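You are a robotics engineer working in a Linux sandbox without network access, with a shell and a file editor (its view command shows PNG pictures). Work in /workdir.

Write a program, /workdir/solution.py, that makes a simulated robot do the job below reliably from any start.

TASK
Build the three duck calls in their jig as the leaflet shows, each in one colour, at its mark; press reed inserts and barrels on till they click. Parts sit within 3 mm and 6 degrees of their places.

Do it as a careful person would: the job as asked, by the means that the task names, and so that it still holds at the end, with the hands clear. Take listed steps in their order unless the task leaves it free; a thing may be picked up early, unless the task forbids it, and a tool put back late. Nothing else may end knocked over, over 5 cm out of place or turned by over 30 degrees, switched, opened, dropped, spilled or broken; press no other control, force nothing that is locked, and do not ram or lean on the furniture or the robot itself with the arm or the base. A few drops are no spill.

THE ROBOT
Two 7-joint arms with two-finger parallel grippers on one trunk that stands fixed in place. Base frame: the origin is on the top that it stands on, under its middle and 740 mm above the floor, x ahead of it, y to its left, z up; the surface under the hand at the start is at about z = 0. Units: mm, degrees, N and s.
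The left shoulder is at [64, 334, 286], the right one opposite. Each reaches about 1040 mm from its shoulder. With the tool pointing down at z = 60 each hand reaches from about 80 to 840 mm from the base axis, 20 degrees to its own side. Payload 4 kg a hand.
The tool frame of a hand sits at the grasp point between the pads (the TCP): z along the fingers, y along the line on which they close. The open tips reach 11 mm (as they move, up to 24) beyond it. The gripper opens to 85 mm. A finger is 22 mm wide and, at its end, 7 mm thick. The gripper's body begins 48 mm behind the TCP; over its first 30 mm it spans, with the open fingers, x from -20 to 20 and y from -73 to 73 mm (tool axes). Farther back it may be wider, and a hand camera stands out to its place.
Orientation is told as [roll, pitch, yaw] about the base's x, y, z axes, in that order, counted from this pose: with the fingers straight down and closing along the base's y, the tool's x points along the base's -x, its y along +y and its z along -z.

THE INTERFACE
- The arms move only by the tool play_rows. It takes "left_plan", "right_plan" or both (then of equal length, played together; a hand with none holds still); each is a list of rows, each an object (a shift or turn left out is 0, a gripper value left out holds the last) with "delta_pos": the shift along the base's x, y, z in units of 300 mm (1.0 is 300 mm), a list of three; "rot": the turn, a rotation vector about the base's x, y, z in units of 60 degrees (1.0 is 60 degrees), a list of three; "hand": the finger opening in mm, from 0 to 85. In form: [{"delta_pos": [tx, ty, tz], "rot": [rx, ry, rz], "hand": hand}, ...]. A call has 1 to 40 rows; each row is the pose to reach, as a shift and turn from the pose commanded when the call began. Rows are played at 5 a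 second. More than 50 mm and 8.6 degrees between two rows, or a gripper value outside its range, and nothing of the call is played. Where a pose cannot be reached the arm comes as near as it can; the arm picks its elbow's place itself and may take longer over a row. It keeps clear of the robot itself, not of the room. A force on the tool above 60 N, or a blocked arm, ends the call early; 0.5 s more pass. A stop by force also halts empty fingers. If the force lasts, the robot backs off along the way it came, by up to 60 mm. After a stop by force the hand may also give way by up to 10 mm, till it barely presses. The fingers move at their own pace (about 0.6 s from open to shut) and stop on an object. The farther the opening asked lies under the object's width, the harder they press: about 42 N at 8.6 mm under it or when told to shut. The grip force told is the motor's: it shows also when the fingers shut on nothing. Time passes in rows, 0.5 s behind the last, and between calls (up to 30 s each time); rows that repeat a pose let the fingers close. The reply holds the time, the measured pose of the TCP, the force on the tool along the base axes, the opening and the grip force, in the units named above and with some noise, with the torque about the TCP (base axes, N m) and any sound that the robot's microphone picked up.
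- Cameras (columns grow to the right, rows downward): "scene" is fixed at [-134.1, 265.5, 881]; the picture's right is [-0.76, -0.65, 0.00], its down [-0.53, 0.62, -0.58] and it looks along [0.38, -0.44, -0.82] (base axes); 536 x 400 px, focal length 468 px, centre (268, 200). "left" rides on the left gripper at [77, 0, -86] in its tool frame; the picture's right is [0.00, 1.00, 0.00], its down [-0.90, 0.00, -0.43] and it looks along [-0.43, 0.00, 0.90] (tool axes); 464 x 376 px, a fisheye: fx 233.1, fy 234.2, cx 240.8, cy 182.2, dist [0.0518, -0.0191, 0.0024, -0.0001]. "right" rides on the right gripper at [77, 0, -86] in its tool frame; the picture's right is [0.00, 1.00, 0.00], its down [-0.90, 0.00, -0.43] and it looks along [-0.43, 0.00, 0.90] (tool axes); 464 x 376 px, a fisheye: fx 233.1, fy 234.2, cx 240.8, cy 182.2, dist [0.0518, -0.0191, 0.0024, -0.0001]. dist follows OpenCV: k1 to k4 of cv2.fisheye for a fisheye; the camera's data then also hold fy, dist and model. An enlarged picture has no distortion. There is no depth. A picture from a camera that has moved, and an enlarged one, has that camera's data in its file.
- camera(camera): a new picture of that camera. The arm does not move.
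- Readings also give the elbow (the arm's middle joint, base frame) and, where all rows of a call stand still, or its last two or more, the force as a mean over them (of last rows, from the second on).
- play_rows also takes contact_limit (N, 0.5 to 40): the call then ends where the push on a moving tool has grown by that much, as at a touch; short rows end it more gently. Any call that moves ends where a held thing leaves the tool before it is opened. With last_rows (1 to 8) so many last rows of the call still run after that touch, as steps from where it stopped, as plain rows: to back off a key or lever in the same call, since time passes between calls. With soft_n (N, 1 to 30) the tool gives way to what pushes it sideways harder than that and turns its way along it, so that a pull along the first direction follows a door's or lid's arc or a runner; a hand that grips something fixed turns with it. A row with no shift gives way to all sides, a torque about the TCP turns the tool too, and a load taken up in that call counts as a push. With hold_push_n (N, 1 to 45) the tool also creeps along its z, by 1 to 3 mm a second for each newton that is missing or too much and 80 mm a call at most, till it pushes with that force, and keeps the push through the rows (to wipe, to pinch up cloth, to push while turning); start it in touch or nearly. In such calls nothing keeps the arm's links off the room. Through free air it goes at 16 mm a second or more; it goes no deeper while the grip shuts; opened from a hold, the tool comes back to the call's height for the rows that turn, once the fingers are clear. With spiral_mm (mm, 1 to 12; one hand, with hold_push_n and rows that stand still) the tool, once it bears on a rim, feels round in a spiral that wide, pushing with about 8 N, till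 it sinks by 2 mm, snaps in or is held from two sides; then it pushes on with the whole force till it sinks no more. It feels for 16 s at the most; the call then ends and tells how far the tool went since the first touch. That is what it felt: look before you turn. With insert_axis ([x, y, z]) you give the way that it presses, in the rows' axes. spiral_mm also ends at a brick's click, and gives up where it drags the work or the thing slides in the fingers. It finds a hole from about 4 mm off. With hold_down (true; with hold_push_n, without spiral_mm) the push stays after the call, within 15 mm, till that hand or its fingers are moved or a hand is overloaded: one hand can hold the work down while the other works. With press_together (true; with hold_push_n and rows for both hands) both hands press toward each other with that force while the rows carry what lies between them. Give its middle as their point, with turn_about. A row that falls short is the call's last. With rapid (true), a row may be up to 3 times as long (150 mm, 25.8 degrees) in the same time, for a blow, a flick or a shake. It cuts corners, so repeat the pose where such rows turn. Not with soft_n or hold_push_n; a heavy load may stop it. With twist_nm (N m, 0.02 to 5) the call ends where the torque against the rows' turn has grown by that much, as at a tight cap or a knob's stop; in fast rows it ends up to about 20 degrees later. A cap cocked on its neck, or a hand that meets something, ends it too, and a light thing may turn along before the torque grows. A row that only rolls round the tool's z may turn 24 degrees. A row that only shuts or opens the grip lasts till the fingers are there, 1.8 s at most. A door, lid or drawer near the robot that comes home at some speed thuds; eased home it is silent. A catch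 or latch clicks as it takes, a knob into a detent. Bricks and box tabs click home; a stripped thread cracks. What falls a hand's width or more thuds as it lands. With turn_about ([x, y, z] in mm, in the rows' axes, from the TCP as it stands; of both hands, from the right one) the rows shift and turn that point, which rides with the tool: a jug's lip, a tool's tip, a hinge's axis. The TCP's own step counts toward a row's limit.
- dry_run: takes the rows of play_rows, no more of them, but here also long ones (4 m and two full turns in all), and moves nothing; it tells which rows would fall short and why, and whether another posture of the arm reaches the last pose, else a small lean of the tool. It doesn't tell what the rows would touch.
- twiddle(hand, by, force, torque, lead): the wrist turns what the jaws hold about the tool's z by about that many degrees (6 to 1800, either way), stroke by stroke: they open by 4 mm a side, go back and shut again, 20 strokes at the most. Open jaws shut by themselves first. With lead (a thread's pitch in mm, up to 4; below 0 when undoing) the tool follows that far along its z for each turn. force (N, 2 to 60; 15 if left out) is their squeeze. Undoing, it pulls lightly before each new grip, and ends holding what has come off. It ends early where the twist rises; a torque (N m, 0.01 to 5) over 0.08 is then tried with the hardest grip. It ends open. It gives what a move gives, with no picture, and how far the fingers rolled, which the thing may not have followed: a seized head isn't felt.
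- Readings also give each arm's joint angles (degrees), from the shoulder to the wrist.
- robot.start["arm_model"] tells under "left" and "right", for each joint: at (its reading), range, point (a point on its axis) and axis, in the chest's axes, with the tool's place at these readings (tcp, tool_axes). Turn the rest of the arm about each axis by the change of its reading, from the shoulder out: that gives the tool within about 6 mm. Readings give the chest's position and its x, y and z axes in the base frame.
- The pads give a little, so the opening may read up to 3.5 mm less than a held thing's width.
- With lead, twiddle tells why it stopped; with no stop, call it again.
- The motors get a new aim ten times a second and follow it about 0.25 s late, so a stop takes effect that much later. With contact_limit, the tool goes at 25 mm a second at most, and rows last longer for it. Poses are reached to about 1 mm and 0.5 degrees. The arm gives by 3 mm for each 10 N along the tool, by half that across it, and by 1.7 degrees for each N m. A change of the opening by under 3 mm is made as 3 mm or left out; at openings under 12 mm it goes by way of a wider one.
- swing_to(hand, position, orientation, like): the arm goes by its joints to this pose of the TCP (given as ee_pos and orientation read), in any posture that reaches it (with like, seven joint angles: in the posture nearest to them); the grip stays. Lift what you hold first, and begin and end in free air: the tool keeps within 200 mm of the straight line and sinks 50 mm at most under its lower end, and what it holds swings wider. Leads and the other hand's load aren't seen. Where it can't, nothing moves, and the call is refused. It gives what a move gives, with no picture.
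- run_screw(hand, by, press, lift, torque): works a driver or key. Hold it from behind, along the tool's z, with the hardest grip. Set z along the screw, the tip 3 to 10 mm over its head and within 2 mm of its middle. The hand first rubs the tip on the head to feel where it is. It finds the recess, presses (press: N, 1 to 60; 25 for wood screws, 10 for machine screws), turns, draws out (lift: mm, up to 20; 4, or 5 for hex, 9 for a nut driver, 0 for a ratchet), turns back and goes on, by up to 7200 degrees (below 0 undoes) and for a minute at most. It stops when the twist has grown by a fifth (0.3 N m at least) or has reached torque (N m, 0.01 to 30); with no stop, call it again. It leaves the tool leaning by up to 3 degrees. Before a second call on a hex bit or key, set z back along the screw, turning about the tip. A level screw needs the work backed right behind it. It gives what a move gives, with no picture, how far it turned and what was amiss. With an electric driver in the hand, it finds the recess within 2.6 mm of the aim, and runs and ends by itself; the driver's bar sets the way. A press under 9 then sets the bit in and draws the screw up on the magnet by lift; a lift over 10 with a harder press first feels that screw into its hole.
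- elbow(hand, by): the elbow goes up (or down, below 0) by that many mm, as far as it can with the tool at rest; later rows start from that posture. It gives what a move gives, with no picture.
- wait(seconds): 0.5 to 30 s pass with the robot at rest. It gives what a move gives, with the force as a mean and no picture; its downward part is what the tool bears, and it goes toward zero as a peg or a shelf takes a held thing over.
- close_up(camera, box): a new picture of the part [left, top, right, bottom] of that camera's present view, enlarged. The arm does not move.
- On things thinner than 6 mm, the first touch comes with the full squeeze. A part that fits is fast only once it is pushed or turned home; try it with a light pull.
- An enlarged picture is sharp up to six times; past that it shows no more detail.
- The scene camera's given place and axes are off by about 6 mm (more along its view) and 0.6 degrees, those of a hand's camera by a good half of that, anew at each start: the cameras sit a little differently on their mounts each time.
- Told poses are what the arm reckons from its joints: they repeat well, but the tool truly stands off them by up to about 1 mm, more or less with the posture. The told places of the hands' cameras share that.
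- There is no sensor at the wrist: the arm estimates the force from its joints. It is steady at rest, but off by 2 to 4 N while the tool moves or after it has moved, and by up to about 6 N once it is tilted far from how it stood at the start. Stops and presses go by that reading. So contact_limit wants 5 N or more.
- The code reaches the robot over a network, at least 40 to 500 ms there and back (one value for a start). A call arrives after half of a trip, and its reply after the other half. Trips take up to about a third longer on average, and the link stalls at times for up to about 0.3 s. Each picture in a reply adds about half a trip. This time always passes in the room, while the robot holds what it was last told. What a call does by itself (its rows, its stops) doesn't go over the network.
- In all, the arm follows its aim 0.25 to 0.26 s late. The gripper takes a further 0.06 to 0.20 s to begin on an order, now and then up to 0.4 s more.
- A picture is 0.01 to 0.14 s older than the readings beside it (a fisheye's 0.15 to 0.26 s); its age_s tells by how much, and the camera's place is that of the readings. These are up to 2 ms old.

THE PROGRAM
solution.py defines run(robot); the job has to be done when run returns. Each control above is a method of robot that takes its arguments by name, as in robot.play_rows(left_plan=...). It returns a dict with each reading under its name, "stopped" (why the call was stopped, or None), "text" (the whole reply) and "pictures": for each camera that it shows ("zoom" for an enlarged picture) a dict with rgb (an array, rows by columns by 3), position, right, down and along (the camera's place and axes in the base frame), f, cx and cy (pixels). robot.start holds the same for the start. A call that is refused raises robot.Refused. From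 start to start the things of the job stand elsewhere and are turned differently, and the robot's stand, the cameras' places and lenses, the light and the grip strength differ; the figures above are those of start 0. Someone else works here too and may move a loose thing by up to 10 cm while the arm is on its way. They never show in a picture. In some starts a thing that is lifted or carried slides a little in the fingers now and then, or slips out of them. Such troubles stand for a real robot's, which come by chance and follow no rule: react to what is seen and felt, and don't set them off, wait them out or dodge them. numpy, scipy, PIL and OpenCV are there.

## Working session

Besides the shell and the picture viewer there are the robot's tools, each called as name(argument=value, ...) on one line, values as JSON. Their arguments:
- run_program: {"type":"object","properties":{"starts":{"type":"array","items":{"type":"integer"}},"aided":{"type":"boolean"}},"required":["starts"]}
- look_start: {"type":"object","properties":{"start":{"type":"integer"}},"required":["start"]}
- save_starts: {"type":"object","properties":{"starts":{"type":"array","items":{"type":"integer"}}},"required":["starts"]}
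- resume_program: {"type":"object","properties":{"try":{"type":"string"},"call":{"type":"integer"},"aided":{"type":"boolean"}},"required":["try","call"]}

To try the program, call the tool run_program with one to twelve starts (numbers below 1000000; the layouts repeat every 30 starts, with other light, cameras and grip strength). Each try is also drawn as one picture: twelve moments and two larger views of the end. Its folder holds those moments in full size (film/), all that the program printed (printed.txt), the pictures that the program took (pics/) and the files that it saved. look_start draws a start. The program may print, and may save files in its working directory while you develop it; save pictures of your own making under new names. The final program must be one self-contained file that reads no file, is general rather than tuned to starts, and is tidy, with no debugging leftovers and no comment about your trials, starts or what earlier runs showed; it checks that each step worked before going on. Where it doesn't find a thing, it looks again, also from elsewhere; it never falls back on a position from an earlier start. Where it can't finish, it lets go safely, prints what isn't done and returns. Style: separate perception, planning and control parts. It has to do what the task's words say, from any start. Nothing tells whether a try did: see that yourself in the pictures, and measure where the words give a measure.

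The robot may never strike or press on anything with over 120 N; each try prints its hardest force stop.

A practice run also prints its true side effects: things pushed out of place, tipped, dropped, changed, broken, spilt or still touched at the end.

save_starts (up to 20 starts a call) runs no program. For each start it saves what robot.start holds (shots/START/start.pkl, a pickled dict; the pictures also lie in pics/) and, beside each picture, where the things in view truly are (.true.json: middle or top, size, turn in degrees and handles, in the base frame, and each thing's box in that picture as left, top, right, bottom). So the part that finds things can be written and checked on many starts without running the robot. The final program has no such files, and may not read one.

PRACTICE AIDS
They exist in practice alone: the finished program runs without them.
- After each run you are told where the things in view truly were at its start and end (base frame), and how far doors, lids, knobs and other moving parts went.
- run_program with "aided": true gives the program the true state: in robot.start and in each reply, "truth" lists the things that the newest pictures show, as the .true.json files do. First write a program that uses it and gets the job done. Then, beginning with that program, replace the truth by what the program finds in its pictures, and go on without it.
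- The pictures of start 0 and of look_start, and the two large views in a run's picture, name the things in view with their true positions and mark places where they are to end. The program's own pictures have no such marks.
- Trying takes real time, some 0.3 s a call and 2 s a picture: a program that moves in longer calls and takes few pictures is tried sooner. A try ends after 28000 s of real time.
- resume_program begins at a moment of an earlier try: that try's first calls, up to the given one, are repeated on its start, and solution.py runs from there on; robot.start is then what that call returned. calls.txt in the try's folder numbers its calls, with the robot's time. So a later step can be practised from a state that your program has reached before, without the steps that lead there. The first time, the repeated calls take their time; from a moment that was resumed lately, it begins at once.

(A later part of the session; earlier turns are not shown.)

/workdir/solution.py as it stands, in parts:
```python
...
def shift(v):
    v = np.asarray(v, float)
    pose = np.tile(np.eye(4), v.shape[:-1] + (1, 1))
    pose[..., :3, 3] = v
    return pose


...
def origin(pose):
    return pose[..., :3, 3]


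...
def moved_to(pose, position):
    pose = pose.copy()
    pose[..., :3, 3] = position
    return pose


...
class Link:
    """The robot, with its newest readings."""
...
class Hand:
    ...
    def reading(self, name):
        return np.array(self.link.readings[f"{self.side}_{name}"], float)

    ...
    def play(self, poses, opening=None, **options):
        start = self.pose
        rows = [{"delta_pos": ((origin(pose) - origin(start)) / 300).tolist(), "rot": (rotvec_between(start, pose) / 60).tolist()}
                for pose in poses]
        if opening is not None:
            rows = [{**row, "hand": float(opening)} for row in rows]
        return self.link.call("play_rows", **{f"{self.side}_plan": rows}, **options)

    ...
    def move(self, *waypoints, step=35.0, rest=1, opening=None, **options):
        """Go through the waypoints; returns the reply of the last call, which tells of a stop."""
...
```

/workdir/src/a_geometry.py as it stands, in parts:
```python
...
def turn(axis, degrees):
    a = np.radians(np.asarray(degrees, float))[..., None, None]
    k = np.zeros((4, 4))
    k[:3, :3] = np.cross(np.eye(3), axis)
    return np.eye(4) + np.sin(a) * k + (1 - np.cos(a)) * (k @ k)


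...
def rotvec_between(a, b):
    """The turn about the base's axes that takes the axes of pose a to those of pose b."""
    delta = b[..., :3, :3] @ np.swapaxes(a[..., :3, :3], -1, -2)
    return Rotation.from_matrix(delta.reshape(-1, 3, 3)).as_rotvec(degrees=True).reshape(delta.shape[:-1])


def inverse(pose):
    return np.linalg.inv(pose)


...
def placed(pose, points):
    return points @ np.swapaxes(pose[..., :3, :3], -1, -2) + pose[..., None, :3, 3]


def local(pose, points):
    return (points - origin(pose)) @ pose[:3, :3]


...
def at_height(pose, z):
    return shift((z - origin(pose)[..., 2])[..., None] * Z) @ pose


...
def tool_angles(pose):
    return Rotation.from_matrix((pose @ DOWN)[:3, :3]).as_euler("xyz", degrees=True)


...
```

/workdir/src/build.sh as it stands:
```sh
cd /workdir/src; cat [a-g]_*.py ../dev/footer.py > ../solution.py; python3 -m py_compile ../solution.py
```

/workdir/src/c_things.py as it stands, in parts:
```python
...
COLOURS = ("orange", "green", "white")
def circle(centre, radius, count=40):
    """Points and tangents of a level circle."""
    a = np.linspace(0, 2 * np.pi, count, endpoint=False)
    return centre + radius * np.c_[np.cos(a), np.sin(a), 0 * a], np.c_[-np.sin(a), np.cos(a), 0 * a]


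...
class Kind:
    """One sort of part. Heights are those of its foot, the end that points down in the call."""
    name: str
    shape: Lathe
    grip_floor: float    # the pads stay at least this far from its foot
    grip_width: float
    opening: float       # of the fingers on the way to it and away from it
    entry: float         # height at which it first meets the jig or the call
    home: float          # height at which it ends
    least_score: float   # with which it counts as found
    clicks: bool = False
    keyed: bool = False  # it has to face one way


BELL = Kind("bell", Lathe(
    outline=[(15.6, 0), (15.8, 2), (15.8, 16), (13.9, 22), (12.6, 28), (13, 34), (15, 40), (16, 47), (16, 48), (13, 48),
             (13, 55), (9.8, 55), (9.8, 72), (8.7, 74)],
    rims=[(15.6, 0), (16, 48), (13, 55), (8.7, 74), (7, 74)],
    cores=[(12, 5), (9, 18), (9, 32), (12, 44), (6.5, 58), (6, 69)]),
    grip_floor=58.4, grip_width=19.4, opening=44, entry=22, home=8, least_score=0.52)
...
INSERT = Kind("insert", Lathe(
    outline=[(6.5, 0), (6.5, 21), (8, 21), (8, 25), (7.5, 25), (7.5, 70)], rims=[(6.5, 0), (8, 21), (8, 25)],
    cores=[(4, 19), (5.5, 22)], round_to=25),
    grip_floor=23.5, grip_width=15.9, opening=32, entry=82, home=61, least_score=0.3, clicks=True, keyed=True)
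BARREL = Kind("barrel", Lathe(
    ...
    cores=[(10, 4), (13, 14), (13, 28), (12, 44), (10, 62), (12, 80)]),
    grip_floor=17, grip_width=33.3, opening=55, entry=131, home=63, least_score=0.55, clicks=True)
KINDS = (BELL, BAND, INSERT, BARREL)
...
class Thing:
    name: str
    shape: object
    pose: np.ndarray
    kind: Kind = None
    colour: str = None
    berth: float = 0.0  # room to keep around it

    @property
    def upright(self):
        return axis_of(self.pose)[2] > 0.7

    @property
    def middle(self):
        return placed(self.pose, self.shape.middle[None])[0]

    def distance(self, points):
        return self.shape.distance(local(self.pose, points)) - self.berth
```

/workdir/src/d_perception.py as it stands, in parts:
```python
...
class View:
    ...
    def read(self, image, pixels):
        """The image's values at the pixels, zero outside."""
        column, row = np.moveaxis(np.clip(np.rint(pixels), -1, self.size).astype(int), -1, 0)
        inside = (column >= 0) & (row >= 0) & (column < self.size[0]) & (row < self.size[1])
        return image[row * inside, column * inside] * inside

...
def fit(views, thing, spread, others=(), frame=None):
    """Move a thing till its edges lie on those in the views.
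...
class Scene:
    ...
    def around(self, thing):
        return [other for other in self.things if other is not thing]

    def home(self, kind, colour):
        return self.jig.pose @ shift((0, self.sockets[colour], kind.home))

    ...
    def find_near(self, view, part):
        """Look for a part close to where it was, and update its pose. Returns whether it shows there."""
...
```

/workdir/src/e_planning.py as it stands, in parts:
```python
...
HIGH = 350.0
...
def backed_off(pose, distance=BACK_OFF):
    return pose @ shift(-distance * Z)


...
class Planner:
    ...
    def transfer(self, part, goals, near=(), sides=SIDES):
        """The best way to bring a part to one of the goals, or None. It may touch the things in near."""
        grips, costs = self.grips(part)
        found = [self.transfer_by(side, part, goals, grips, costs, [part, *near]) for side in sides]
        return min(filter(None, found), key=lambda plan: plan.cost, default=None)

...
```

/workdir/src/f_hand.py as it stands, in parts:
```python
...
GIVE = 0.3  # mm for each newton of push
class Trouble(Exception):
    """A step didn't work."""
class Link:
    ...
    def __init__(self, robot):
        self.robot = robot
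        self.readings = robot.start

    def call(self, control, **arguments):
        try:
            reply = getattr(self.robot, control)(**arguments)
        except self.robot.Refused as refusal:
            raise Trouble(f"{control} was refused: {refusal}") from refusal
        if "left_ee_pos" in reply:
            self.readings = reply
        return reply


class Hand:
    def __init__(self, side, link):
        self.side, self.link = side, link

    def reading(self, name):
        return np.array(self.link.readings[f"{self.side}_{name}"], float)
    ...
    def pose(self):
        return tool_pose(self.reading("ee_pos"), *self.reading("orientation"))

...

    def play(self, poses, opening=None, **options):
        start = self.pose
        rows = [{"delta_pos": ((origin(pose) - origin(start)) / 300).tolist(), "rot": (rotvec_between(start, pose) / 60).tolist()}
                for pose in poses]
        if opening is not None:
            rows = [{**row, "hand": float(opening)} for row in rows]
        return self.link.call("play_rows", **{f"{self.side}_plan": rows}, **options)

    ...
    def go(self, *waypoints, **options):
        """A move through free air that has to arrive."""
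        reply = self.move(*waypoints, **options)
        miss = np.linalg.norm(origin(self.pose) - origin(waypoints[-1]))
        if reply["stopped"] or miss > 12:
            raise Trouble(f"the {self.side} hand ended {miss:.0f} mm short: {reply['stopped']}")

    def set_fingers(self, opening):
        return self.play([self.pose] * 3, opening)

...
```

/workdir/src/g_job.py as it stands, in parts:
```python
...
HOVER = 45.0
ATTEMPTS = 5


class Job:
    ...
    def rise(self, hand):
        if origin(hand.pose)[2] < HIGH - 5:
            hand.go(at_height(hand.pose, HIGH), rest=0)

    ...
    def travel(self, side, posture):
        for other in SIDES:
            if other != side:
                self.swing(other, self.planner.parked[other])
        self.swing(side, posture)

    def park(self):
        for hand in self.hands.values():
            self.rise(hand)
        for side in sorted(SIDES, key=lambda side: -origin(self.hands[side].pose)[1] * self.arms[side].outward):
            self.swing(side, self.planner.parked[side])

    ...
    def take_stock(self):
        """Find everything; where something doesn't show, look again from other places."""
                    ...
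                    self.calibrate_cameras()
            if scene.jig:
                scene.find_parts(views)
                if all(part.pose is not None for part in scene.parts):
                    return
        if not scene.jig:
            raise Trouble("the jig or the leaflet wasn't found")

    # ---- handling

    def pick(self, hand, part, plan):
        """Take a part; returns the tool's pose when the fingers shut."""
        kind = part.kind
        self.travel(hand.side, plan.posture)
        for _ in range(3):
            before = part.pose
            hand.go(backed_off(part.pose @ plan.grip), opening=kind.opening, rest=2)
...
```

View /workdir/view/a.png

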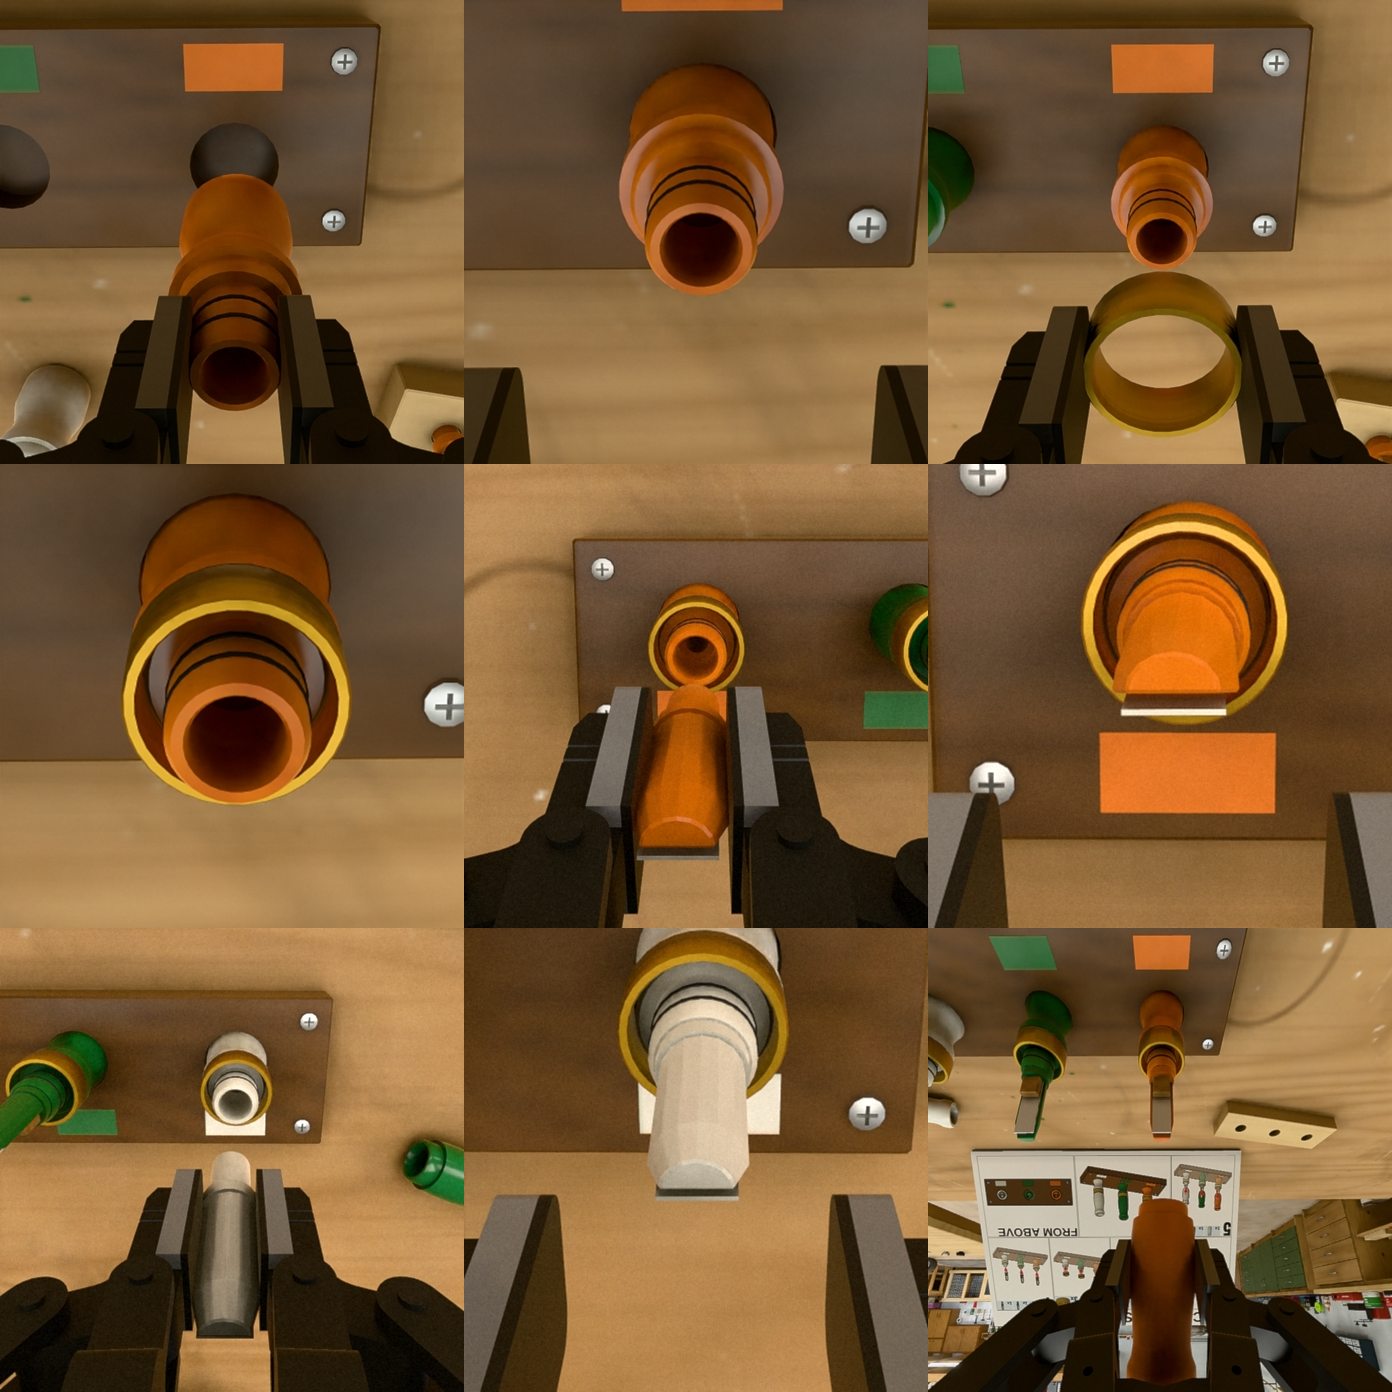

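```bash
cd /workdir; cat > dev/exp.sh <<'E'
cd /workdir/src; cat [a-g]_*.py ../dev/$1.py > ../solution.py; python3 -m py_compile ../solution.py
E
cat > dev/x1.py <<'E'

np.set_printoptions(precision=1, suppress=True, linewidth=200)
def note(*a): print(*a)
def run(robot):
    L=Link(robot); h=Hand('right',L); p0=h.pose; f0=h.force; z0=origin(p0)[2]
    print(origin(p0),f0)
    def rep(r): print('%.1f'%(135-63+origin(h.pose)[2]-z0),origin(h.pose)[:2]-origin(p0)[:2],h.force-f0,h.reading('ft_torque'),(r['stopped'] or '')[:20],r.get('heard') or '')
    rep(h.move(shift(-50*Z)@p0,step=3,rest=2))
    for i in range(22):
        r=h.play([moved_to(p0,origin(h.pose)*Z+origin(p0)*(1,1,0)-2*Z)]*2); rep(r)
        if r.get('heard') or (h.force-f0)[2]>45: break
    for i in range(2):
        r=h.play([shift(-2*Z)@h.pose]*2); rep(r)
E
sh dev/exp.sh x1
```

```text
(no output)
```

resume_program(try="017_start4", call=343)

```text
start 4: the program ran to its end; ended at 734 s after 18 calls; force stops 0; side effects: calls barrel0 is still touched; picture: runs/018_start4/film.png
truly, at the start (base frame, mm): orange call bell middle [126.0, 180.0, 37.0], turned -2.0 degrees; brass band middle [499.0, -34.0, 7.0], turned -80.0 degrees; green call bell middle [324.0, 313.0, 37.0], turned -63.0 degrees; brass band middle [268.0, -302.0, 7.0], turned 70.0 degrees; white call bell middle [480.0, 33.0, 37.0], turned 73.0 degrees; brass band middle [156.0, -280.0, 7.0], turned -166.0 degrees; orange reed insert middle [493.0, 218.0, 39.0], turned -102.0 degrees; orange call barrel middle [137.0, 26.0, 16.0], turned -14.0 degrees; green reed insert middle [502.0, 265.0, 39.0], turned -102.0 degrees; green call barrel middle [278.0, -198.0, 16.0], turned -114.0 degrees; white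 reed insert middle [512.0, 312.0, 39.0], turned -102.0 degrees; white call barrel middle [455.0, -168.0, 16.0], turned 66.0 degrees; reed block middle [502.0, 265.0, 10.0], turned -102.0 degrees; duck call set leaflet middle [661.0, 31.0, 133.0], turned -90.0 degrees
truly, at the end (base frame, mm): orange call bell middle [357.0, 120.0, 45.0], turned -2.0 degrees; brass band middle [357.0, 120.0, 63.0], turned -80.0 degrees; green call bell middle [358.0, 35.0, 45.0], turned -63.0 degrees; brass band middle [358.0, 35.0, 63.0], turned 72.0 degrees; white call bell middle [359.0, -50.0, 45.0], turned 75.0 degrees; brass band middle [359.0, -49.0, 63.0], turned -165.0 degrees; orange reed insert middle [357.0, 120.0, 95.0], turned -89.0 degrees; orange call barrel middle [358.0, 119.0, 105.0], turned -179.0 degrees; green reed insert middle [358.0, 35.0, 95.0], turned -90.0 degrees; green call barrel middle [278.0, -198.0, 16.0], turned -114.0 degrees; white reed insert middle [359.0, -50.0, 95.0], turned -90.0 degrees; white call barrel middle [455.0, -168.0, 16.0], turned 66.0 degrees; reed block middle [503.0, 265.0, 10.0], turned -102.0 degrees; duck call set leaflet middle [661.0, 31.0, 133.0], turned -90.0 degrees
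[347.3 118.5 176.5] [-0.6 -0.2 -2.5]
21.5 [0.5 0.1] [ 1.3 -1.3  0.8] [-0.  -0.1  0.3]  
19.4 [-0.3  1.1] [ 0.9 -1.1  0.9] [-0.1 -0.   0.2]  
18.0 [-0.6 -1.2] [ 1.  -1.2  0.7] [-0.  -0.1  0.1]  
15.3 [0.6 0.3] [ 0.8 -2.1  0.6] [0.  0.  0.1]  
13.6 [-0.4 -0.4] [ 1.6 -0.9  0.9] [-0.2  0.2 -0.1]  
12.2 [0.8 0.1] [ 1.3 -1.4  2.6] [-0.1 -0.   0.2]  
11.6 [-0.5  0.5] [1.6 0.2 4.2] [-0.3 -0.1  0.1]  
10.2 [-0.2  0. ] [ 2.  -0.8  6.5] [-0.1 -0.2  0. ]  
7.2 [ 0.  -0.3] [ 2.1 -0.7  5.5] [-0.1 -0.1  0. ]  
5.3 [0.4 0.3] [1.8 0.3 5.6] [-0.3 -0.1 -0.1]  
4.8 [0.4 0.1] [ 3.1 -1.4  7.8] [-0.1 -0.1  0.2]  
3.6 [0.1 0. ] [ 1.8 -0.1  9.5] [-0.2 -0.2 -0.1]  
2.8 [0.6 0.5] [ 0.6 -1.  12.2] [-0.3 -0.5 -0.1]  
2.5 [0.5 0.3] [ 1.1 -0.5 13.7] [-0.3 -0.5 -0.1]  
2.2 [0.  0.3] [ 2.2 -0.9 16.2] [-0.2 -0.5  0. ]  
-1.8 [ 0.3 -0.2] [ 4.5  0.5 12.8] [-0.2 -0.4  0.1]  snap
-1.9 [0.2 0. ] [ 4.8 -0.1 14.6] [-0.3 -0.5  0.1]  
-2.0 [0.3 0.3] [ 4.6 -0.9 18.4] [-0.3 -0.5  0.1]
```

```bash
cd /workdir; cat > dev/x1.py <<'E'

np.set_printoptions(precision=1, suppress=True, linewidth=200)
def note(*a): print(*a)
def run(robot):
    L=Link(robot); h=Hand('right',L); p0=h.pose; f0=h.force
    def seq(name,d,n,rows=2,**o):
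        out=[]
        for i in range(n):
            h.play([shift(np.array(d)*(k+1)/rows)@h.pose for k in range(rows)],**o); out.append(np.r_[origin(h.pose)-origin(p0)])
        print(name,*out)
    seq('still',(0,0,0),5)
    seq('up1',(0,0,1),8)
    seq('up.2',(0,0,.2),6)
    seq('up5',(0,0,5),6)
    seq('dn5c',(0,0,-5),6,contact_limit=8)
    seq('x.5',(.5,0,0),6)
    out=[]
    for i in range(4):
        L.call('wait',seconds=.5); out.append(origin(h.pose)-origin(p0))
    print('wait',*out)
E
sh dev/exp.sh x1
```

```text
(no output)
```

resume_program(try="017_start4", call=343)

```text
start 4: the program ran to its end; ended at 759 s after 41 calls; force stops 0; side effects: calls barrel0 is still touched; picture: runs/019_start4/film.png
truly, at the start (base frame, mm): orange call bell middle [126.0, 180.0, 37.0], turned -2.0 degrees; brass band middle [499.0, -34.0, 7.0], turned -80.0 degrees; green call bell middle [324.0, 313.0, 37.0], turned -63.0 degrees; brass band middle [268.0, -302.0, 7.0], turned 70.0 degrees; white call bell middle [480.0, 33.0, 37.0], turned 73.0 degrees; brass band middle [156.0, -280.0, 7.0], turned -166.0 degrees; orange reed insert middle [493.0, 218.0, 39.0], turned -102.0 degrees; orange call barrel middle [137.0, 26.0, 16.0], turned -14.0 degrees; green reed insert middle [502.0, 265.0, 39.0], turned -102.0 degrees; green call barrel middle [278.0, -198.0, 16.0], turned -114.0 degrees; white reed insert middle [512.0, 312.0, 39.0], turned -102.0 degrees; white call barrel middle [455.0, -168.0, 16.0], turned 66.0 degrees; reed block middle [502.0, 265.0, 10.0], turned -102.0 degrees; duck call set leaflet middle [661.0, 31.0, 133.0], turned -90.0 degrees
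truly, at the end (base frame, mm): orange call bell middle [358.0, 119.0, 45.0], turned -2.0 degrees; brass band middle [359.0, 119.0, 63.0], turned -80.0 degrees; green call bell middle [358.0, 35.0, 45.0], turned -63.0 degrees; brass band middle [358.0, 35.0, 63.0], turned 72.0 degrees; white call bell middle [359.0, -50.0, 45.0], turned 75.0 degrees; brass band middle [359.0, -49.0, 63.0], turned -165.0 degrees; orange reed insert middle [358.0, 119.0, 95.0], turned -90.0 degrees; orange call barrel middle [361.0, 119.0, 188.0], turned -179.0 degrees; green reed insert middle [358.0, 35.0, 95.0], turned -90.0 degrees; green call barrel middle [278.0, -198.0, 16.0], turned -114.0 degrees; white reed insert middle [359.0, -50.0, 95.0], turned -90.0 degrees; white call barrel middle [455.0, -168.0, 16.0], turned 66.0 degrees; reed block middle [503.0, 265.0, 10.0], turned -102.0 degrees; duck call set leaflet middle [661.0, 31.0, 133.0], turned -90.0 degrees
still [ 0.  -0.1 -0.1] [ 0.  -0.1 -0.1] [ 0.  -0.1 -0.1] [ 0.  -0.1 -0.1] [ 0.  -0.1 -0.1]
up1 [ 0.  -0.3  0.6] [ 0.  -0.2  1.4] [-0.1  0.   2.4] [-0.1 -0.1  3.3] [-0.1 -0.1  4.3] [ 0.1 -0.2  5.2] [-0.1  0.   6.7] [ 0.  -0.2  7.5]
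up.2 [ 0.  -0.2  7.5] [ 0.  -0.2  7.5] [ 0.  -0.2  7.5] [ 0.  -0.1  8.3] [ 0.  -0.1  8.3] [ 0.  -0.1  8.3]
up5 [ 0.  -0.3 14.2] [ 0.3  0.9 18.9] [ 0.1  0.7 24.1] [ 0.   0.4 28.9] [ 0.2  0.4 33.7] [ 0.3  0.3 38.5]
dn5c [ 0.4  0.2 33.9] [ 0.1  0.4 28.6] [ 0.2  0.4 23.9] [ 0.1  0.7 18.5] [ 0.4  0.5 13.5] [-0.1  0.2  8.2]
x.5 [0.  0.3 8.5] [1.  0.9 8.5] [ 1.5 -0.1  8.4] [1.4 0.  8.5] [2.4 0.8 9.4] [3.  0.1 8.9]
wait [2.9 0.2 9. ] [2.9 0.2 9. ] [2.9 0.2 9. ] [2.9 0.2 9. ]
```

```bash
cd /workdir
python3 - <<'E'
import re
p='/workdir/src/g_job.py'; s=open(p).read()
a=s.index('    # ---- handling')
s=s[:a]+'''    # ---- taking a part

    def locate(self, hand, part, grip):
        """Hover over a part and look at it till the hand stands right."""
        for _ in range(3):
            before = part.pose
            hand.go(backed_off(part.pose @ grip), opening=part.kind.opening, rest=2)
            framed = self.scene.block if part.kind is INSERT else part
            points = placed(framed.pose, framed.shape.corners)
            view = self.look(hand, np.vstack([points + (9, 9, 0), points - (9, 9, 0)]), "pick")
            if not self.scene.find_near(view, part) or np.linalg.norm(rotvec_between(before, part.pose)) > 15:
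                break
            if np.linalg.norm(origin(part.pose) - origin(before)) < 6:
                return
        raise Trouble(f"the {part.name} isn't where it was")

    def pick(self, hand, part, plan):
        kind = part.kind
        self.travel(hand.side, plan.posture)
        self.locate(hand, part, plan.grip)
        grasp = part.pose @ plan.grip
        for stage in (backed_off(grasp, 45), backed_off(grasp, 8), grasp):
            if hand.move(stage, step=10, contact_limit=8)["stopped"]:
                raise Trouble(f"the fingers met something on the way to the {part.name}")
        hand.set_fingers(kind.grip_width + 4)
        hand.set_fingers(0)
        note("grip", hand.opening, origin(hand.pose) - origin(grasp), hand.force)
        if not hand.holds(kind):
            raise Trouble(f"the fingers didn't get hold of the {part.name}")
        part.pose = shift(-hand.pose[:3, 1] * local(hand.pose, part.middle)[1]) @ part.pose
        return Load(part, inverse(hand.pose) @ part.pose, inverse(hand.pose))

    def carry(self, hand, load, plan):
        lifted = at_height(hand.pose, origin(plan.route[0])[2])
        hand.go(shift(25 * Z) @ hand.pose, step=10, rest=0)
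        hand.go(lifted, *plan.route[1:], step=28, rest=0)

    # ---- putting it on

    def sight(self, hand, load, goal, colour):
        """From above the goal, see how the part sits in the hand; returns the goal as this hand sees it."""
        scene, part, call = self.scene, load.part, self.scene.calls[colour]
        hand.go(load.tool_for(at_height(goal, part.kind.entry + HOVER)), step=15, rest=2)
        if not hand.holds(part.kind):
            raise Trouble(f"the {part.name} has left the fingers")
        part.pose = hand.pose @ load.held
        ring = circle(origin(goal) * (1, 1, 0) + 22 * Z, 50, 8)[0]
        view = self.look(hand, np.vstack([placed(part.pose, part.shape.corners), ring]), "hover")
        frame = moved_to(hand.pose @ load.level, origin(part.pose))
        steady, share, _ = fit([view], part, (1, 1, 0, 0, 0, 0), [], frame)
        free, free_share, _ = fit([view], part, (3, 0.7, 4, 0, 5, 0), [], hand.pose @ shift(15 * Z))
        note("held", share, local(part.pose, origin(steady)), "free", free_share, origin(free) - origin(steady), rotvec_between(part.pose, free))
        part.pose = free if free_share > share + 0.15 else steady
        load.held = inverse(hand.pose) @ part.pose
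        jig, jig_share, _ = fit([view], scene.jig, (1, 1, 0, 0, 0, 0.15), scene.around(scene.jig))
        seen = shift(origin(jig @ inverse(scene.jig.pose) @ goal) - origin(goal))
        note("jig", jig_share, origin(seen))
        if call:
            bell = Thing("bell", BELL.shape, seen @ call[0].pose)
            fitted, bell_share, _ = fit([view], bell, (0.5, 0.5, 0, 0, 0, 0), scene.around(call[0]))
            note("bell", bell_share, origin(fitted) - origin(bell.pose))
        return seen @ goal

    def lower(self, hand, load, goal):
        """Lower the part towards its goal till it stops or clicks; returns how far above home it is then."""
        kind = load.part.kind
        hand.go(load.tool_for(at_height(goal, kind.entry + 15)), step=12)
        for height in (9, 3):
            hand.nudge((origin(at_height(goal, kind.entry + height)) - load.foot(hand)) * (0.6, 0.6, 1))
        hand.tare()
        way = (origin(goal) + kind.tight * Z - load.foot(hand)) * (0.5, 0.5, 1)
        hand.move(shift(way) @ hand.pose, step=3, contact_limit=7)
        note("lowered", load.foot(hand) - origin(goal), hand.push)
        for _ in range(50):
            rest = load.foot(hand)[2] - kind.home
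            limit = PRESS if kind.clicks and rest < kind.tight else TOUCH
            if self.link.clicked or hand.push[2] > limit or rest < -8 or not hand.holds(kind):
                break
            hand.nudge(-2 * Z)
        note("pressed", _, load.foot(hand) - origin(goal), hand.push, self.link.clicked)
        return rest

    def seat(self, hand, load, goal, colour):
        """Bring the held part home; where it meets a rim, look again and feel around."""
        part = load.part
        for offsets in ([(0, 0, 0)], [(0, 0, 0), *circle(0, 1.7, 6)[0]], circle(0, 3, 10)[0]):
            seen = self.sight(hand, load, goal, colour)
            for offset in offsets:
                self.link.clicked = False
                rest = self.lower(hand, load, shift(offset) @ seen)
                if not hand.holds(part.kind):
                    raise Trouble(f"the {part.name} has left the fingers")
                if self.link.clicked if part.kind.clicks else rest < 3.5:
                    return
                if rest < part.kind.tight:
                    raise Trouble(f"the {part.name} didn't click")
        raise Trouble(f"the {part.name} doesn't go on")

    def let_go(self, hand, opening):
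        for _ in range(4):
            if np.linalg.norm(hand.push) < 5:
                break
            hand.nudge(hand.push * (GIVE / 2, GIVE / 2, GIVE) * 0.9)
        hand.set_fingers(opening)
        hand.go(backed_off(hand.pose), step=15, rest=2)

    def mount(self, kind, colour):
        scene, call = self.scene, self.scene.calls[colour]
        goal = scene.home(kind, colour)
        goals = goal[None] if kind.keyed else goal @ turn(Z, np.arange(0, 360, 30.0))
        parts = [part for part in scene.loose if part.kind is kind and part.colour in (colour, "brass") and part.pose is not None]
        if not parts:
            raise Trouble(f"no {kind.name} was found for the {colour} call")
        part = min(parts, key=lambda part: np.linalg.norm(part.middle - origin(goal)))
        plan = self.planner.transfer(part, goals, call)
        if plan is None:
            raise Trouble(f"no way was found to bring the {part.name} to the jig")
        hand = self.hands[plan.side]
        note("==", part.name, plan.side, plan.cost, tool_angles(part.pose @ plan.grip), tool_angles(plan.goal @ plan.grip))
        load = self.pick(hand, part, plan)
        self.carry(hand, load, plan)
        self.seat(hand, load, plan.goal, colour)
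        self.let_go(hand, kind.opening)
        part.pose = plan.goal
        call.append(part)
        view = self.look(hand, placed(part.pose, part.shape.corners * 1.3), "done")
        fitted, share, _ = fit([view], part, (1, 1, 0, 0, 0, 0), scene.around(part))
        note("done", share, origin(fitted) - origin(part.pose))

    def recover(self):
        for hand in self.hands.values():
            if origin(hand.pose)[2] < HIGH - 5:
                if 5 < hand.opening and hand.reading("grasp_force") > 10:
                    raise SystemError("holding")
                hand.set_fingers(max(hand.opening, 55))
                self.rise(hand)
        self.take_stock()

    def work(self):
        self.park()
        self.take_stock()
        for kind in KINDS:
            for colour in COLOURS:
                for attempt in range(2):
                    try:
                        self.mount(kind, colour)
                        break
                    except Trouble as trouble:
                        print(self.link.readings["clock"], trouble)
                        note("TROUBLE", trouble)
                        self.recover()
                else:
                    return
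        self.park()


def run(robot):
    Job(robot).work()
'''
s=s.replace('''ATTEMPTS = 5

''','''TOUCH = 9.0
PRESS = 40.0
ATTEMPTS = 5


@dataclass
class Load:
    """A part in a hand."""
    part: Thing
    held: np.ndarray   # its pose in the tool frame
    level: np.ndarray  # the base's axes in the tool frame when it was taken

    def tool_for(self, pose):
        return pose @ inverse(self.held)

    def foot(self, hand):
        return origin(hand.pose @ self.held)

''')
open(p,'w').write(s)

p='/workdir/src/f_hand.py'; s=open(p).read()
s=s.replace('''        self.readings = robot.start

''','''        self.readings = robot.start
        self.clicked = False

''')
s=s.replace('''            self.readings = reply
        return reply
''','''            self.readings = reply
        self.clicked |= "snap" in str(reply.get("heard"))
        if reply.get("heard") or reply.get("stopped"): note("  heard", self.readings["clock"], reply.get("heard"), str(reply.get("stopped"))[:110])
        return reply
''')
s=s.replace('''        self.side, self.link = side, link
''','''        self.side, self.link = side, link
        self.unloaded = np.zeros(3)
''')
s=s.replace('''    def play(self, poses''','''    @property
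    def push(self):
        """The force on the tool since the last tare."""
        return self.force - self.unloaded

    def tare(self):
        self.unloaded = self.force

    def holds(self, kind):
        return abs(self.opening - kind.grip_width) < 2.5

    def play(self, poses''')
s=s.replace('''    def set_fingers(''','''    def nudge(self, by):
        self.play([shift(by) @ self.pose] * 2)

    def set_fingers(''')
open(p,'w').write(s)

p='/workdir/src/c_things.py'; s=open(p).read()
s=s.replace('''    least_score: float   # with which it counts as found
''','''    least_score: float   # with which it counts as found
    tight: float = 0.0   # the last stretch of its way, where it has to be pressed
''')
s=s.replace("least_score=0.3, clicks=True","least_score=0.3, tight=4, clicks=True").replace("home=63, least_score=0.55, clicks=True","home=62.5, least_score=0.55, tight=15, clicks=True")
open(p,'w').write(s)
E
cat > dev/footer.py <<'E'


import pickle, traceback, time
np.set_printoptions(precision=2, suppress=True, linewidth=200)
LOG = []; NOTES = open('notes.txt', 'w')
def note(*a): print(*[round(float(v), 2) if isinstance(v, (float, np.floating)) else v for v in a], file=NOTES, flush=True)
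_look, _run = Job.look, run
def zoom(self, box):
    r = self.link.call("close_up", camera=self.side, box=[int(v) for v in box]); p = r["pictures"]["zoom"]
    q = dict(p); q['rgb'] = cv2.imencode('.png', p['rgb'])[1]
    LOG.append(dict(side=self.side, pic=q, truth=r.get('truth'), r={k: v for k, v in self.link.readings.items() if k not in ('pictures', 'text', 'truth')}, tag='tile')); return p
def look(self, hand, points, tag=''):
    v = _look(self, hand, points, tag)
    LOG[-1].update(tag=tag, table=v.camera.table, corr=v.camera.correction, things=[(t.name, t.pose.copy()) for t in self.scene.things]); note('pic', len(LOG) - 1, tag, 't', self.link.readings['clock']); return v
Hand.zoom, Job.look = zoom, look
def run(robot):
    try: _run(robot)
    except Exception: note(traceback.format_exc()); print(traceback.format_exc()[-200:])
    pickle.dump((dict(robot.start), LOG), open('log.pkl', 'wb'))
E
sh src/build.sh; df -h /workdir | tail -1; du -sh runs/017_start4
```

```text
/dev/vda        252G  1.9G   80G   3% /
53M	runs/017_start4
```

run_program(starts=[2,3,5,6,7,8], aided=true)

```text
start 2: the program ran to its end; ended at 667 s after 404 calls; force stops 0; side effects: calls reed0 is still touched; picture: runs/020_start2/film.png
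truly, at the start (base frame, mm): orange call bell middle [225.0, 161.0, 37.0], turned 54.0 degrees; brass band middle [381.0, -145.0, 7.0], turned -44.0 degrees; green call bell middle [272.0, -63.0, 37.0], turned -178.0 degrees; brass band middle [425.0, -207.0, 7.0], turned 0.0 degrees; white call bell middle [489.0, 94.0, 37.0], turned -109.0 degrees; brass band middle [103.0, -235.0, 7.0], turned 124.0 degrees; orange reed insert middle [484.0, 314.0, 39.0], turned -84.0 degrees; orange call barrel middle [478.0, -309.0, 16.0], turned -115.0 degrees; green reed insert middle [480.0, 362.0, 39.0], turned -84.0 degrees; green call barrel middle [492.0, 39.0, 16.0], turned -4.0 degrees; white reed insert middle [475.0, 409.0, 39.0], turned -84.0 degrees; white call barrel middle [376.0, -318.0, 16.0], turned -78.0 degrees; duck call set leaflet middle [659.0, 85.0, 133.0], turned -90.0 degrees; reed block middle [480.0, 362.0, 10.0], turned -84.0 degrees
truly, at the end (base frame, mm): orange call bell middle [358.0, 170.0, 45.0], turned 54.0 degrees; brass band middle [358.0, 170.0, 63.0], turned -43.0 degrees; green call bell middle [358.0, 84.0, 45.0], turned -178.0 degrees; brass band middle [358.0, 84.0, 63.0], turned 0.0 degrees; white call bell middle [358.0, 0.0, 45.0], turned -109.0 degrees; brass band middle [359.0, 0.0, 63.0], turned 124.0 degrees; orange reed insert middle [369.0, 168.0, 117.0], turned -92.0 degrees; orange call barrel middle [478.0, -309.0, 16.0], turned -115.0 degrees; green reed insert middle [480.0, 362.0, 39.0], turned -84.0 degrees; green call barrel middle [492.0, 39.0, 16.0], turned -4.0 degrees; white reed insert middle [475.0, 409.0, 39.0], turned -84.0 degrees; white call barrel middle [376.0, -318.0, 16.0], turned -78.0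 degrees; reed block middle [480.0, 362.0, 10.0], turned -84.0 degrees; duck call set leaflet middle [659.0, 85.0, 133.0], turned -90.0 degrees
666.7 the orange insert doesn't go on

    ~~~~~~~~~~~~~~~^^
  File "solution.py", line 1517, in work
    self.recover()
    ~~~~~~~~~~~~^^
  File "solution.py", line 1500, in recover
    raise SystemError("holding")
SystemError: holding

start 3: the program ran to its end; ended at 949 s after 560 calls; force stops 0; side effects: none; picture: runs/020_start3/film.png
truly, at the start (base frame, mm): orange call bell middle [452.0, 101.0, 37.0], turned 103.0 degrees; brass band middle [355.0, -195.0, 7.0], turned -92.0 degrees; green call bell middle [369.0, 422.0, 37.0], turned 46.0 degrees; brass band middle [217.0, -31.0, 7.0], turned 116.0 degrees; white call bell middle [194.0, 245.0, 37.0], turned 0.0 degrees; brass band middle [196.0, -350.0, 7.0], turned -81.0 degrees; orange reed insert middle [342.0, 198.0, 39.0], turned -88.0 degrees; orange call barrel middle [367.0, -295.0, 16.0], turned 85.0 degrees; green reed insert middle [340.0, 245.0, 39.0], turned -88.0 degrees; green call barrel middle [448.0, -135.0, 16.0], turned -172.0 degrees; white reed insert middle [338.0, 293.0, 39.0], turned -88.0 degrees; white call barrel middle [171.0, -209.0, 16.0], turned 16.0 degrees; reed block middle [340.0, 245.0, 10.0], turned -88.0 degrees; duck call set leaflet middle [660.0, -40.0, 133.0], turned -91.0 degrees
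truly, at the end (base frame, mm): orange call bell middle [358.0, 71.0, 45.0], turned 104.0 degrees; brass band middle [359.0, -15.0, 63.0], turned -94.0 degrees; green call bell middle [359.0, -16.0, 45.0], turned 45.0 degrees; brass band middle [358.0, 71.0, 63.0], turned 106.0 degrees; white call bell middle [358.0, -100.0, 45.0], turned 2.0 degrees; brass band middle [357.0, -100.0, 63.0], turned -79.0 degrees; orange reed insert middle [358.0, 71.0, 95.0], turned -89.0 degrees; orange call barrel middle [358.0, 70.0, 105.0], turned 60.0 degrees; green reed insert middle [359.0, -16.0, 95.0], turned -91.0 degrees; green call barrel middle [359.0, -15.0, 105.0], turned -149.0 degrees; white reed insert middle [358.0, -100.0, 95.0], turned -90.0 degrees; white call barrel middle [358.0, -101.0, 105.0], turned -180.0 degrees
369.5 the left hand ended 191 mm short: stopped in row 1 (left hand): the held thing left the tool; the commanded pose is now the measured one

start 5: the program ran to its end; ended at 779 s after 533 calls; force stops 0; side effects: none; picture: runs/020_start5/film.png
truly, at the start (base frame, mm): orange call bell middle [189.0, 133.0, 37.0], turned 0.0 degrees; brass band middle [281.0, -134.0, 7.0], turned 82.0 degrees; green call bell middle [74.0, 72.0, 37.0], turned -12.0 degrees; brass band middle [417.0, 21.0, 7.0], turned 76.0 degrees; white call bell middle [153.0, 32.0, 37.0], turned -80.0 degrees; brass band middle [309.0, -280.0, 7.0], turned 158.0 degrees; orange reed insert middle [415.0, 166.0, 39.0], turned -90.0 degrees; orange call barrel middle [168.0, -145.0, 16.0], turned 56.0 degrees; green reed insert middle [415.0, 214.0, 39.0], turned -90.0 degrees; green call barrel middle [231.0, 38.0, 16.0], turned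 -108.0 degrees; white reed insert middle [414.0, 262.0, 39.0], turned -90.0 degrees; white call barrel middle [211.0, -402.0, 16.0], turned -84.0 degrees; duck call set leaflet middle [578.0, 36.0, 133.0], turned -93.0 degrees; reed block middle [415.0, 214.0, 10.0], turned -90.0 degrees
truly, at the end (base frame, mm): orange call bell middle [307.0, 120.0, 45.0], turned -1.0 degrees; brass band middle [309.0, 35.0, 63.0], turned 81.0 degrees; green call bell middle [308.0, 35.0, 45.0], turned -12.0 degrees; brass band middle [307.0, 120.0, 63.0], turned 75.0 degrees; white call bell middle [308.0, -50.0, 45.0], turned -80.0 degrees; brass band middle [308.0, -50.0, 63.0], turned 158.0 degrees; orange reed insert middle [307.0, 120.0, 95.0], turned -90.0 degrees; orange call barrel middle [168.0, -145.0, 16.0], turned 56.0 degrees; green reed insert middle [415.0, 215.0, 39.0], turned -90.0 degrees; green call barrel middle [231.0, 38.0, 16.0], turned -108.0 degrees; white reed insert middle [414.0, 263.0, 39.0], turned -90.0 degrees; white call barrel middle [211.0, -402.0, 16.0], turned -84.0 degrees; duck call set leaflet middle [578.0, 36.0, 133.0], turned -93.0 degrees
591.1 the green insert isn't where it was
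691.5 the green insert isn't where it was

start 6: the program ran to its end; ended at 960 s after 504 calls; force stops 0; side effects: none; picture: runs/020_start6/film.png
truly, at the start (base frame, mm): orange call bell middle [444.0, 264.0, 37.0], turned 19.0 degrees; brass band middle [268.0, -233.0, 7.0], turned 180.0 degrees; green call bell middle [393.0, 186.0, 37.0], turned 27.0 degrees; brass band middle [428.0, -332.0, 7.0], turned 146.0 degrees; white call bell middle [227.0, 223.0, 37.0], turned -48.0 degrees; brass band middle [135.0, -187.0, 7.0], turned 178.0 degrees; orange reed insert middle [237.0, 320.0, 39.0], turned -116.0 degrees; orange call barrel middle [451.0, 35.0, 16.0], turned 63.0 degrees; green reed insert middle [258.0, 363.0, 39.0], turned -116.0 degrees; green call barrel middle [164.0, -56.0, 16.0], turned 88.0 degrees; white reed insert middle [280.0, 406.0, 39.0], turned -116.0 degrees; white call barrel middle [136.0, 136.0, 16.0], turned -57.0 degrees; duck call set leaflet middle [607.0, 27.0, 133.0], turned -93.0 degrees; reed block middle [258.0, 363.0, 10.0], turned -116.0 degrees
truly, at the end (base frame, mm): orange call bell middle [309.0, 170.0, 45.0], turned 19.0 degrees; brass band middle [309.0, 85.0, 63.0], turned 102.0 degrees; green call bell middle [309.0, 84.0, 45.0], turned 27.0 degrees; brass band middle [309.0, 0.0, 63.0], turned 145.0 degrees; white call bell middle [309.0, 0.0, 45.0], turned -48.0 degrees; brass band middle [309.0, 170.0, 63.0], turned 178.0 degrees; orange reed insert middle [237.0, 320.0, 39.0], turned -116.0 degrees; orange call barrel middle [451.0, 35.0, 16.0], turned 63.0 degrees; green reed insert middle [258.0, 363.0, 39.0], turned -116.0 degrees; green call barrel middle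 [164.0, -56.0, 16.0], turned 88.0 degrees; white reed insert middle [280.0, 406.0, 39.0], turned -116.0 degrees; white call barrel middle [136.0, 136.0, 16.0], turned -57.0 degrees; duck call set leaflet middle [607.0, 27.0, 133.0], turned -93.0 degrees
468.9 the fingers didn't get hold of the brass band
716.1 no way was found to bring the orange insert to the jig
832.2 no way was found to bring the orange insert to the jig

start 7: the program ran to its end; ended at 751 s after 513 calls; force stops 0; side effects: calls reed1 is still touched; picture: runs/020_start7/film.png
truly, at the start (base frame, mm): orange call bell middle [378.0, 264.0, 37.0], turned -165.0 degrees; brass band middle [136.0, 140.0, 7.0], turned 7.0 degrees; green call bell middle [183.0, 503.0, 37.0], turned -132.0 degrees; brass band middle [401.0, 71.0, 7.0], turned 134.0 degrees; white call bell middle [276.0, 388.0, 37.0], turned 54.0 degrees; brass band middle [434.0, -252.0, 7.0], turned 66.0 degrees; orange reed insert middle [370.0, 347.0, 39.0], turned -94.0 degrees; orange call barrel middle [328.0, -140.0, 16.0], turned 115.0 degrees; green reed insert middle [373.0, 395.0, 39.0], turned -94.0 degrees; green call barrel middle [44.0, -191.0, 16.0], turned 110.0 degrees; white reed insert middle [376.0, 443.0, 39.0], turned -94.0 degrees; white call barrel middle [122.0, -47.0, 16.0], turned 92.0 degrees; duck call set leaflet middle [586.0, 119.0, 133.0], turned -91.0 degrees; reed block middle [373.0, 395.0, 10.0], turned -94.0 degrees
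truly, at the end (base frame, mm): orange call bell middle [308.0, 220.0, 45.0], turned -166.0 degrees; brass band middle [309.0, 134.0, 63.0], turned 6.0 degrees; green call bell middle [309.0, 134.0, 45.0], turned -133.0 degrees; brass band middle [308.0, 219.0, 63.0], turned 134.0 degrees; white call bell middle [309.0, 51.0, 45.0], turned 84.0 degrees; brass band middle [309.0, 51.0, 63.0], turned 66.0 degrees; orange reed insert middle [308.0, 220.0, 95.0], turned -90.0 degrees; orange call barrel middle [328.0, -140.0, 16.0], turned 115.0 degrees; green reed insert middle [314.0, 133.0, 117.0], turned -92.0 degrees; green call barrel middle [44.0, -191.0, 16.0], turned 110.0 degrees; white reed insert middle [376.0, 443.0, 39.0], turned -94.0 degrees; white call barrel middle [122.0, -47.0, 16.0], turned 92.0 degrees; duck call set leaflet middle [586.0, 119.0, 133.0], turned -91.0 degrees; reed block middle [373.0, 395.0, 10.0], turned -94.0 degrees
750.9 the green insert doesn't go on

    ~~~~~~~~~~~~~~~^^
  File "solution.py", line 1517, in work
    self.recover()
    ~~~~~~~~~~~~^^
  File "solution.py", line 1500, in recover
    raise SystemError("holding")
SystemError: holding

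start 8: the program ran to its end; ended at 663 s after 383 calls; force stops 0; side effects: calls bell2 is still touched; picture: runs/020_start8/film.png
truly, at the start (base frame, mm): orange call bell middle [148.0, 285.0, 37.0], turned -43.0 degrees; brass band middle [451.0, -55.0, 7.0], turned 61.0 degrees; green call bell middle [522.0, -19.0, 37.0], turned 101.0 degrees; brass band middle [270.0, -143.0, 7.0], turned 162.0 degrees; white call bell middle [269.0, 79.0, 37.0], turned -66.0 degrees; brass band middle [155.0, -173.0, 7.0], turned 108.0 degrees; orange reed insert middle [332.0, 183.0, 39.0], turned -116.0 degrees; orange call barrel middle [319.0, -248.0, 16.0], turned -64.0 degrees; green reed insert middle [353.0, 226.0, 39.0], turned -116.0 degrees; green call barrel middle [224.0, -57.0, 16.0], turned -178.0 degrees; white reed insert middle [374.0, 270.0, 39.0], turned -116.0 degrees; white call barrel middle [492.0, -261.0, 16.0], turned 72.0 degrees; duck call set leaflet middle [659.0, -88.0, 133.0], turned -90.0 degrees; reed block middle [353.0, 226.0, 10.0], turned -116.0 degrees
truly, at the end (base frame, mm): orange call bell middle [287.0, 20.0, 37.0], turned -43.0 degrees; brass band middle [451.0, -55.0, 7.0], turned 61.0 degrees; green call bell middle [286.0, -65.0, 37.0], turned 102.0 degrees; brass band middle [275.0, -153.0, 7.0], turned 160.0 degrees; white call bell middle [288.0, -153.0, 51.0], turned -69.0 degrees; brass band middle [155.0, -173.0, 7.0], turned 108.0 degrees; orange reed insert middle [332.0, 183.0, 39.0], turned -116.0 degrees; orange call barrel middle [319.0, -248.0, 16.0], turned -64.0 degrees; green reed insert middle [353.0, 226.0, 39.0], turned -116.0 degrees; green call barrel middle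 [224.0, -57.0, 16.0], turned -178.0 degrees; white reed insert middle [374.0, 270.0, 39.0], turned -116.0 degrees; white call barrel middle [492.0, -261.0, 16.0], turned 72.0 degrees; duck call set leaflet middle [659.0, -88.0, 133.0], turned -90.0 degrees; reed block middle [353.0, 226.0, 10.0], turned -116.0 degrees
662.4 the white bell doesn't go on

    ~~~~~~~~~~~~~~~^^
  File "solution.py", line 1517, in work
    self.recover()
    ~~~~~~~~~~~~^^
  File "solution.py", line 1500, in recover
    raise SystemError("holding")
SystemError: holding
```

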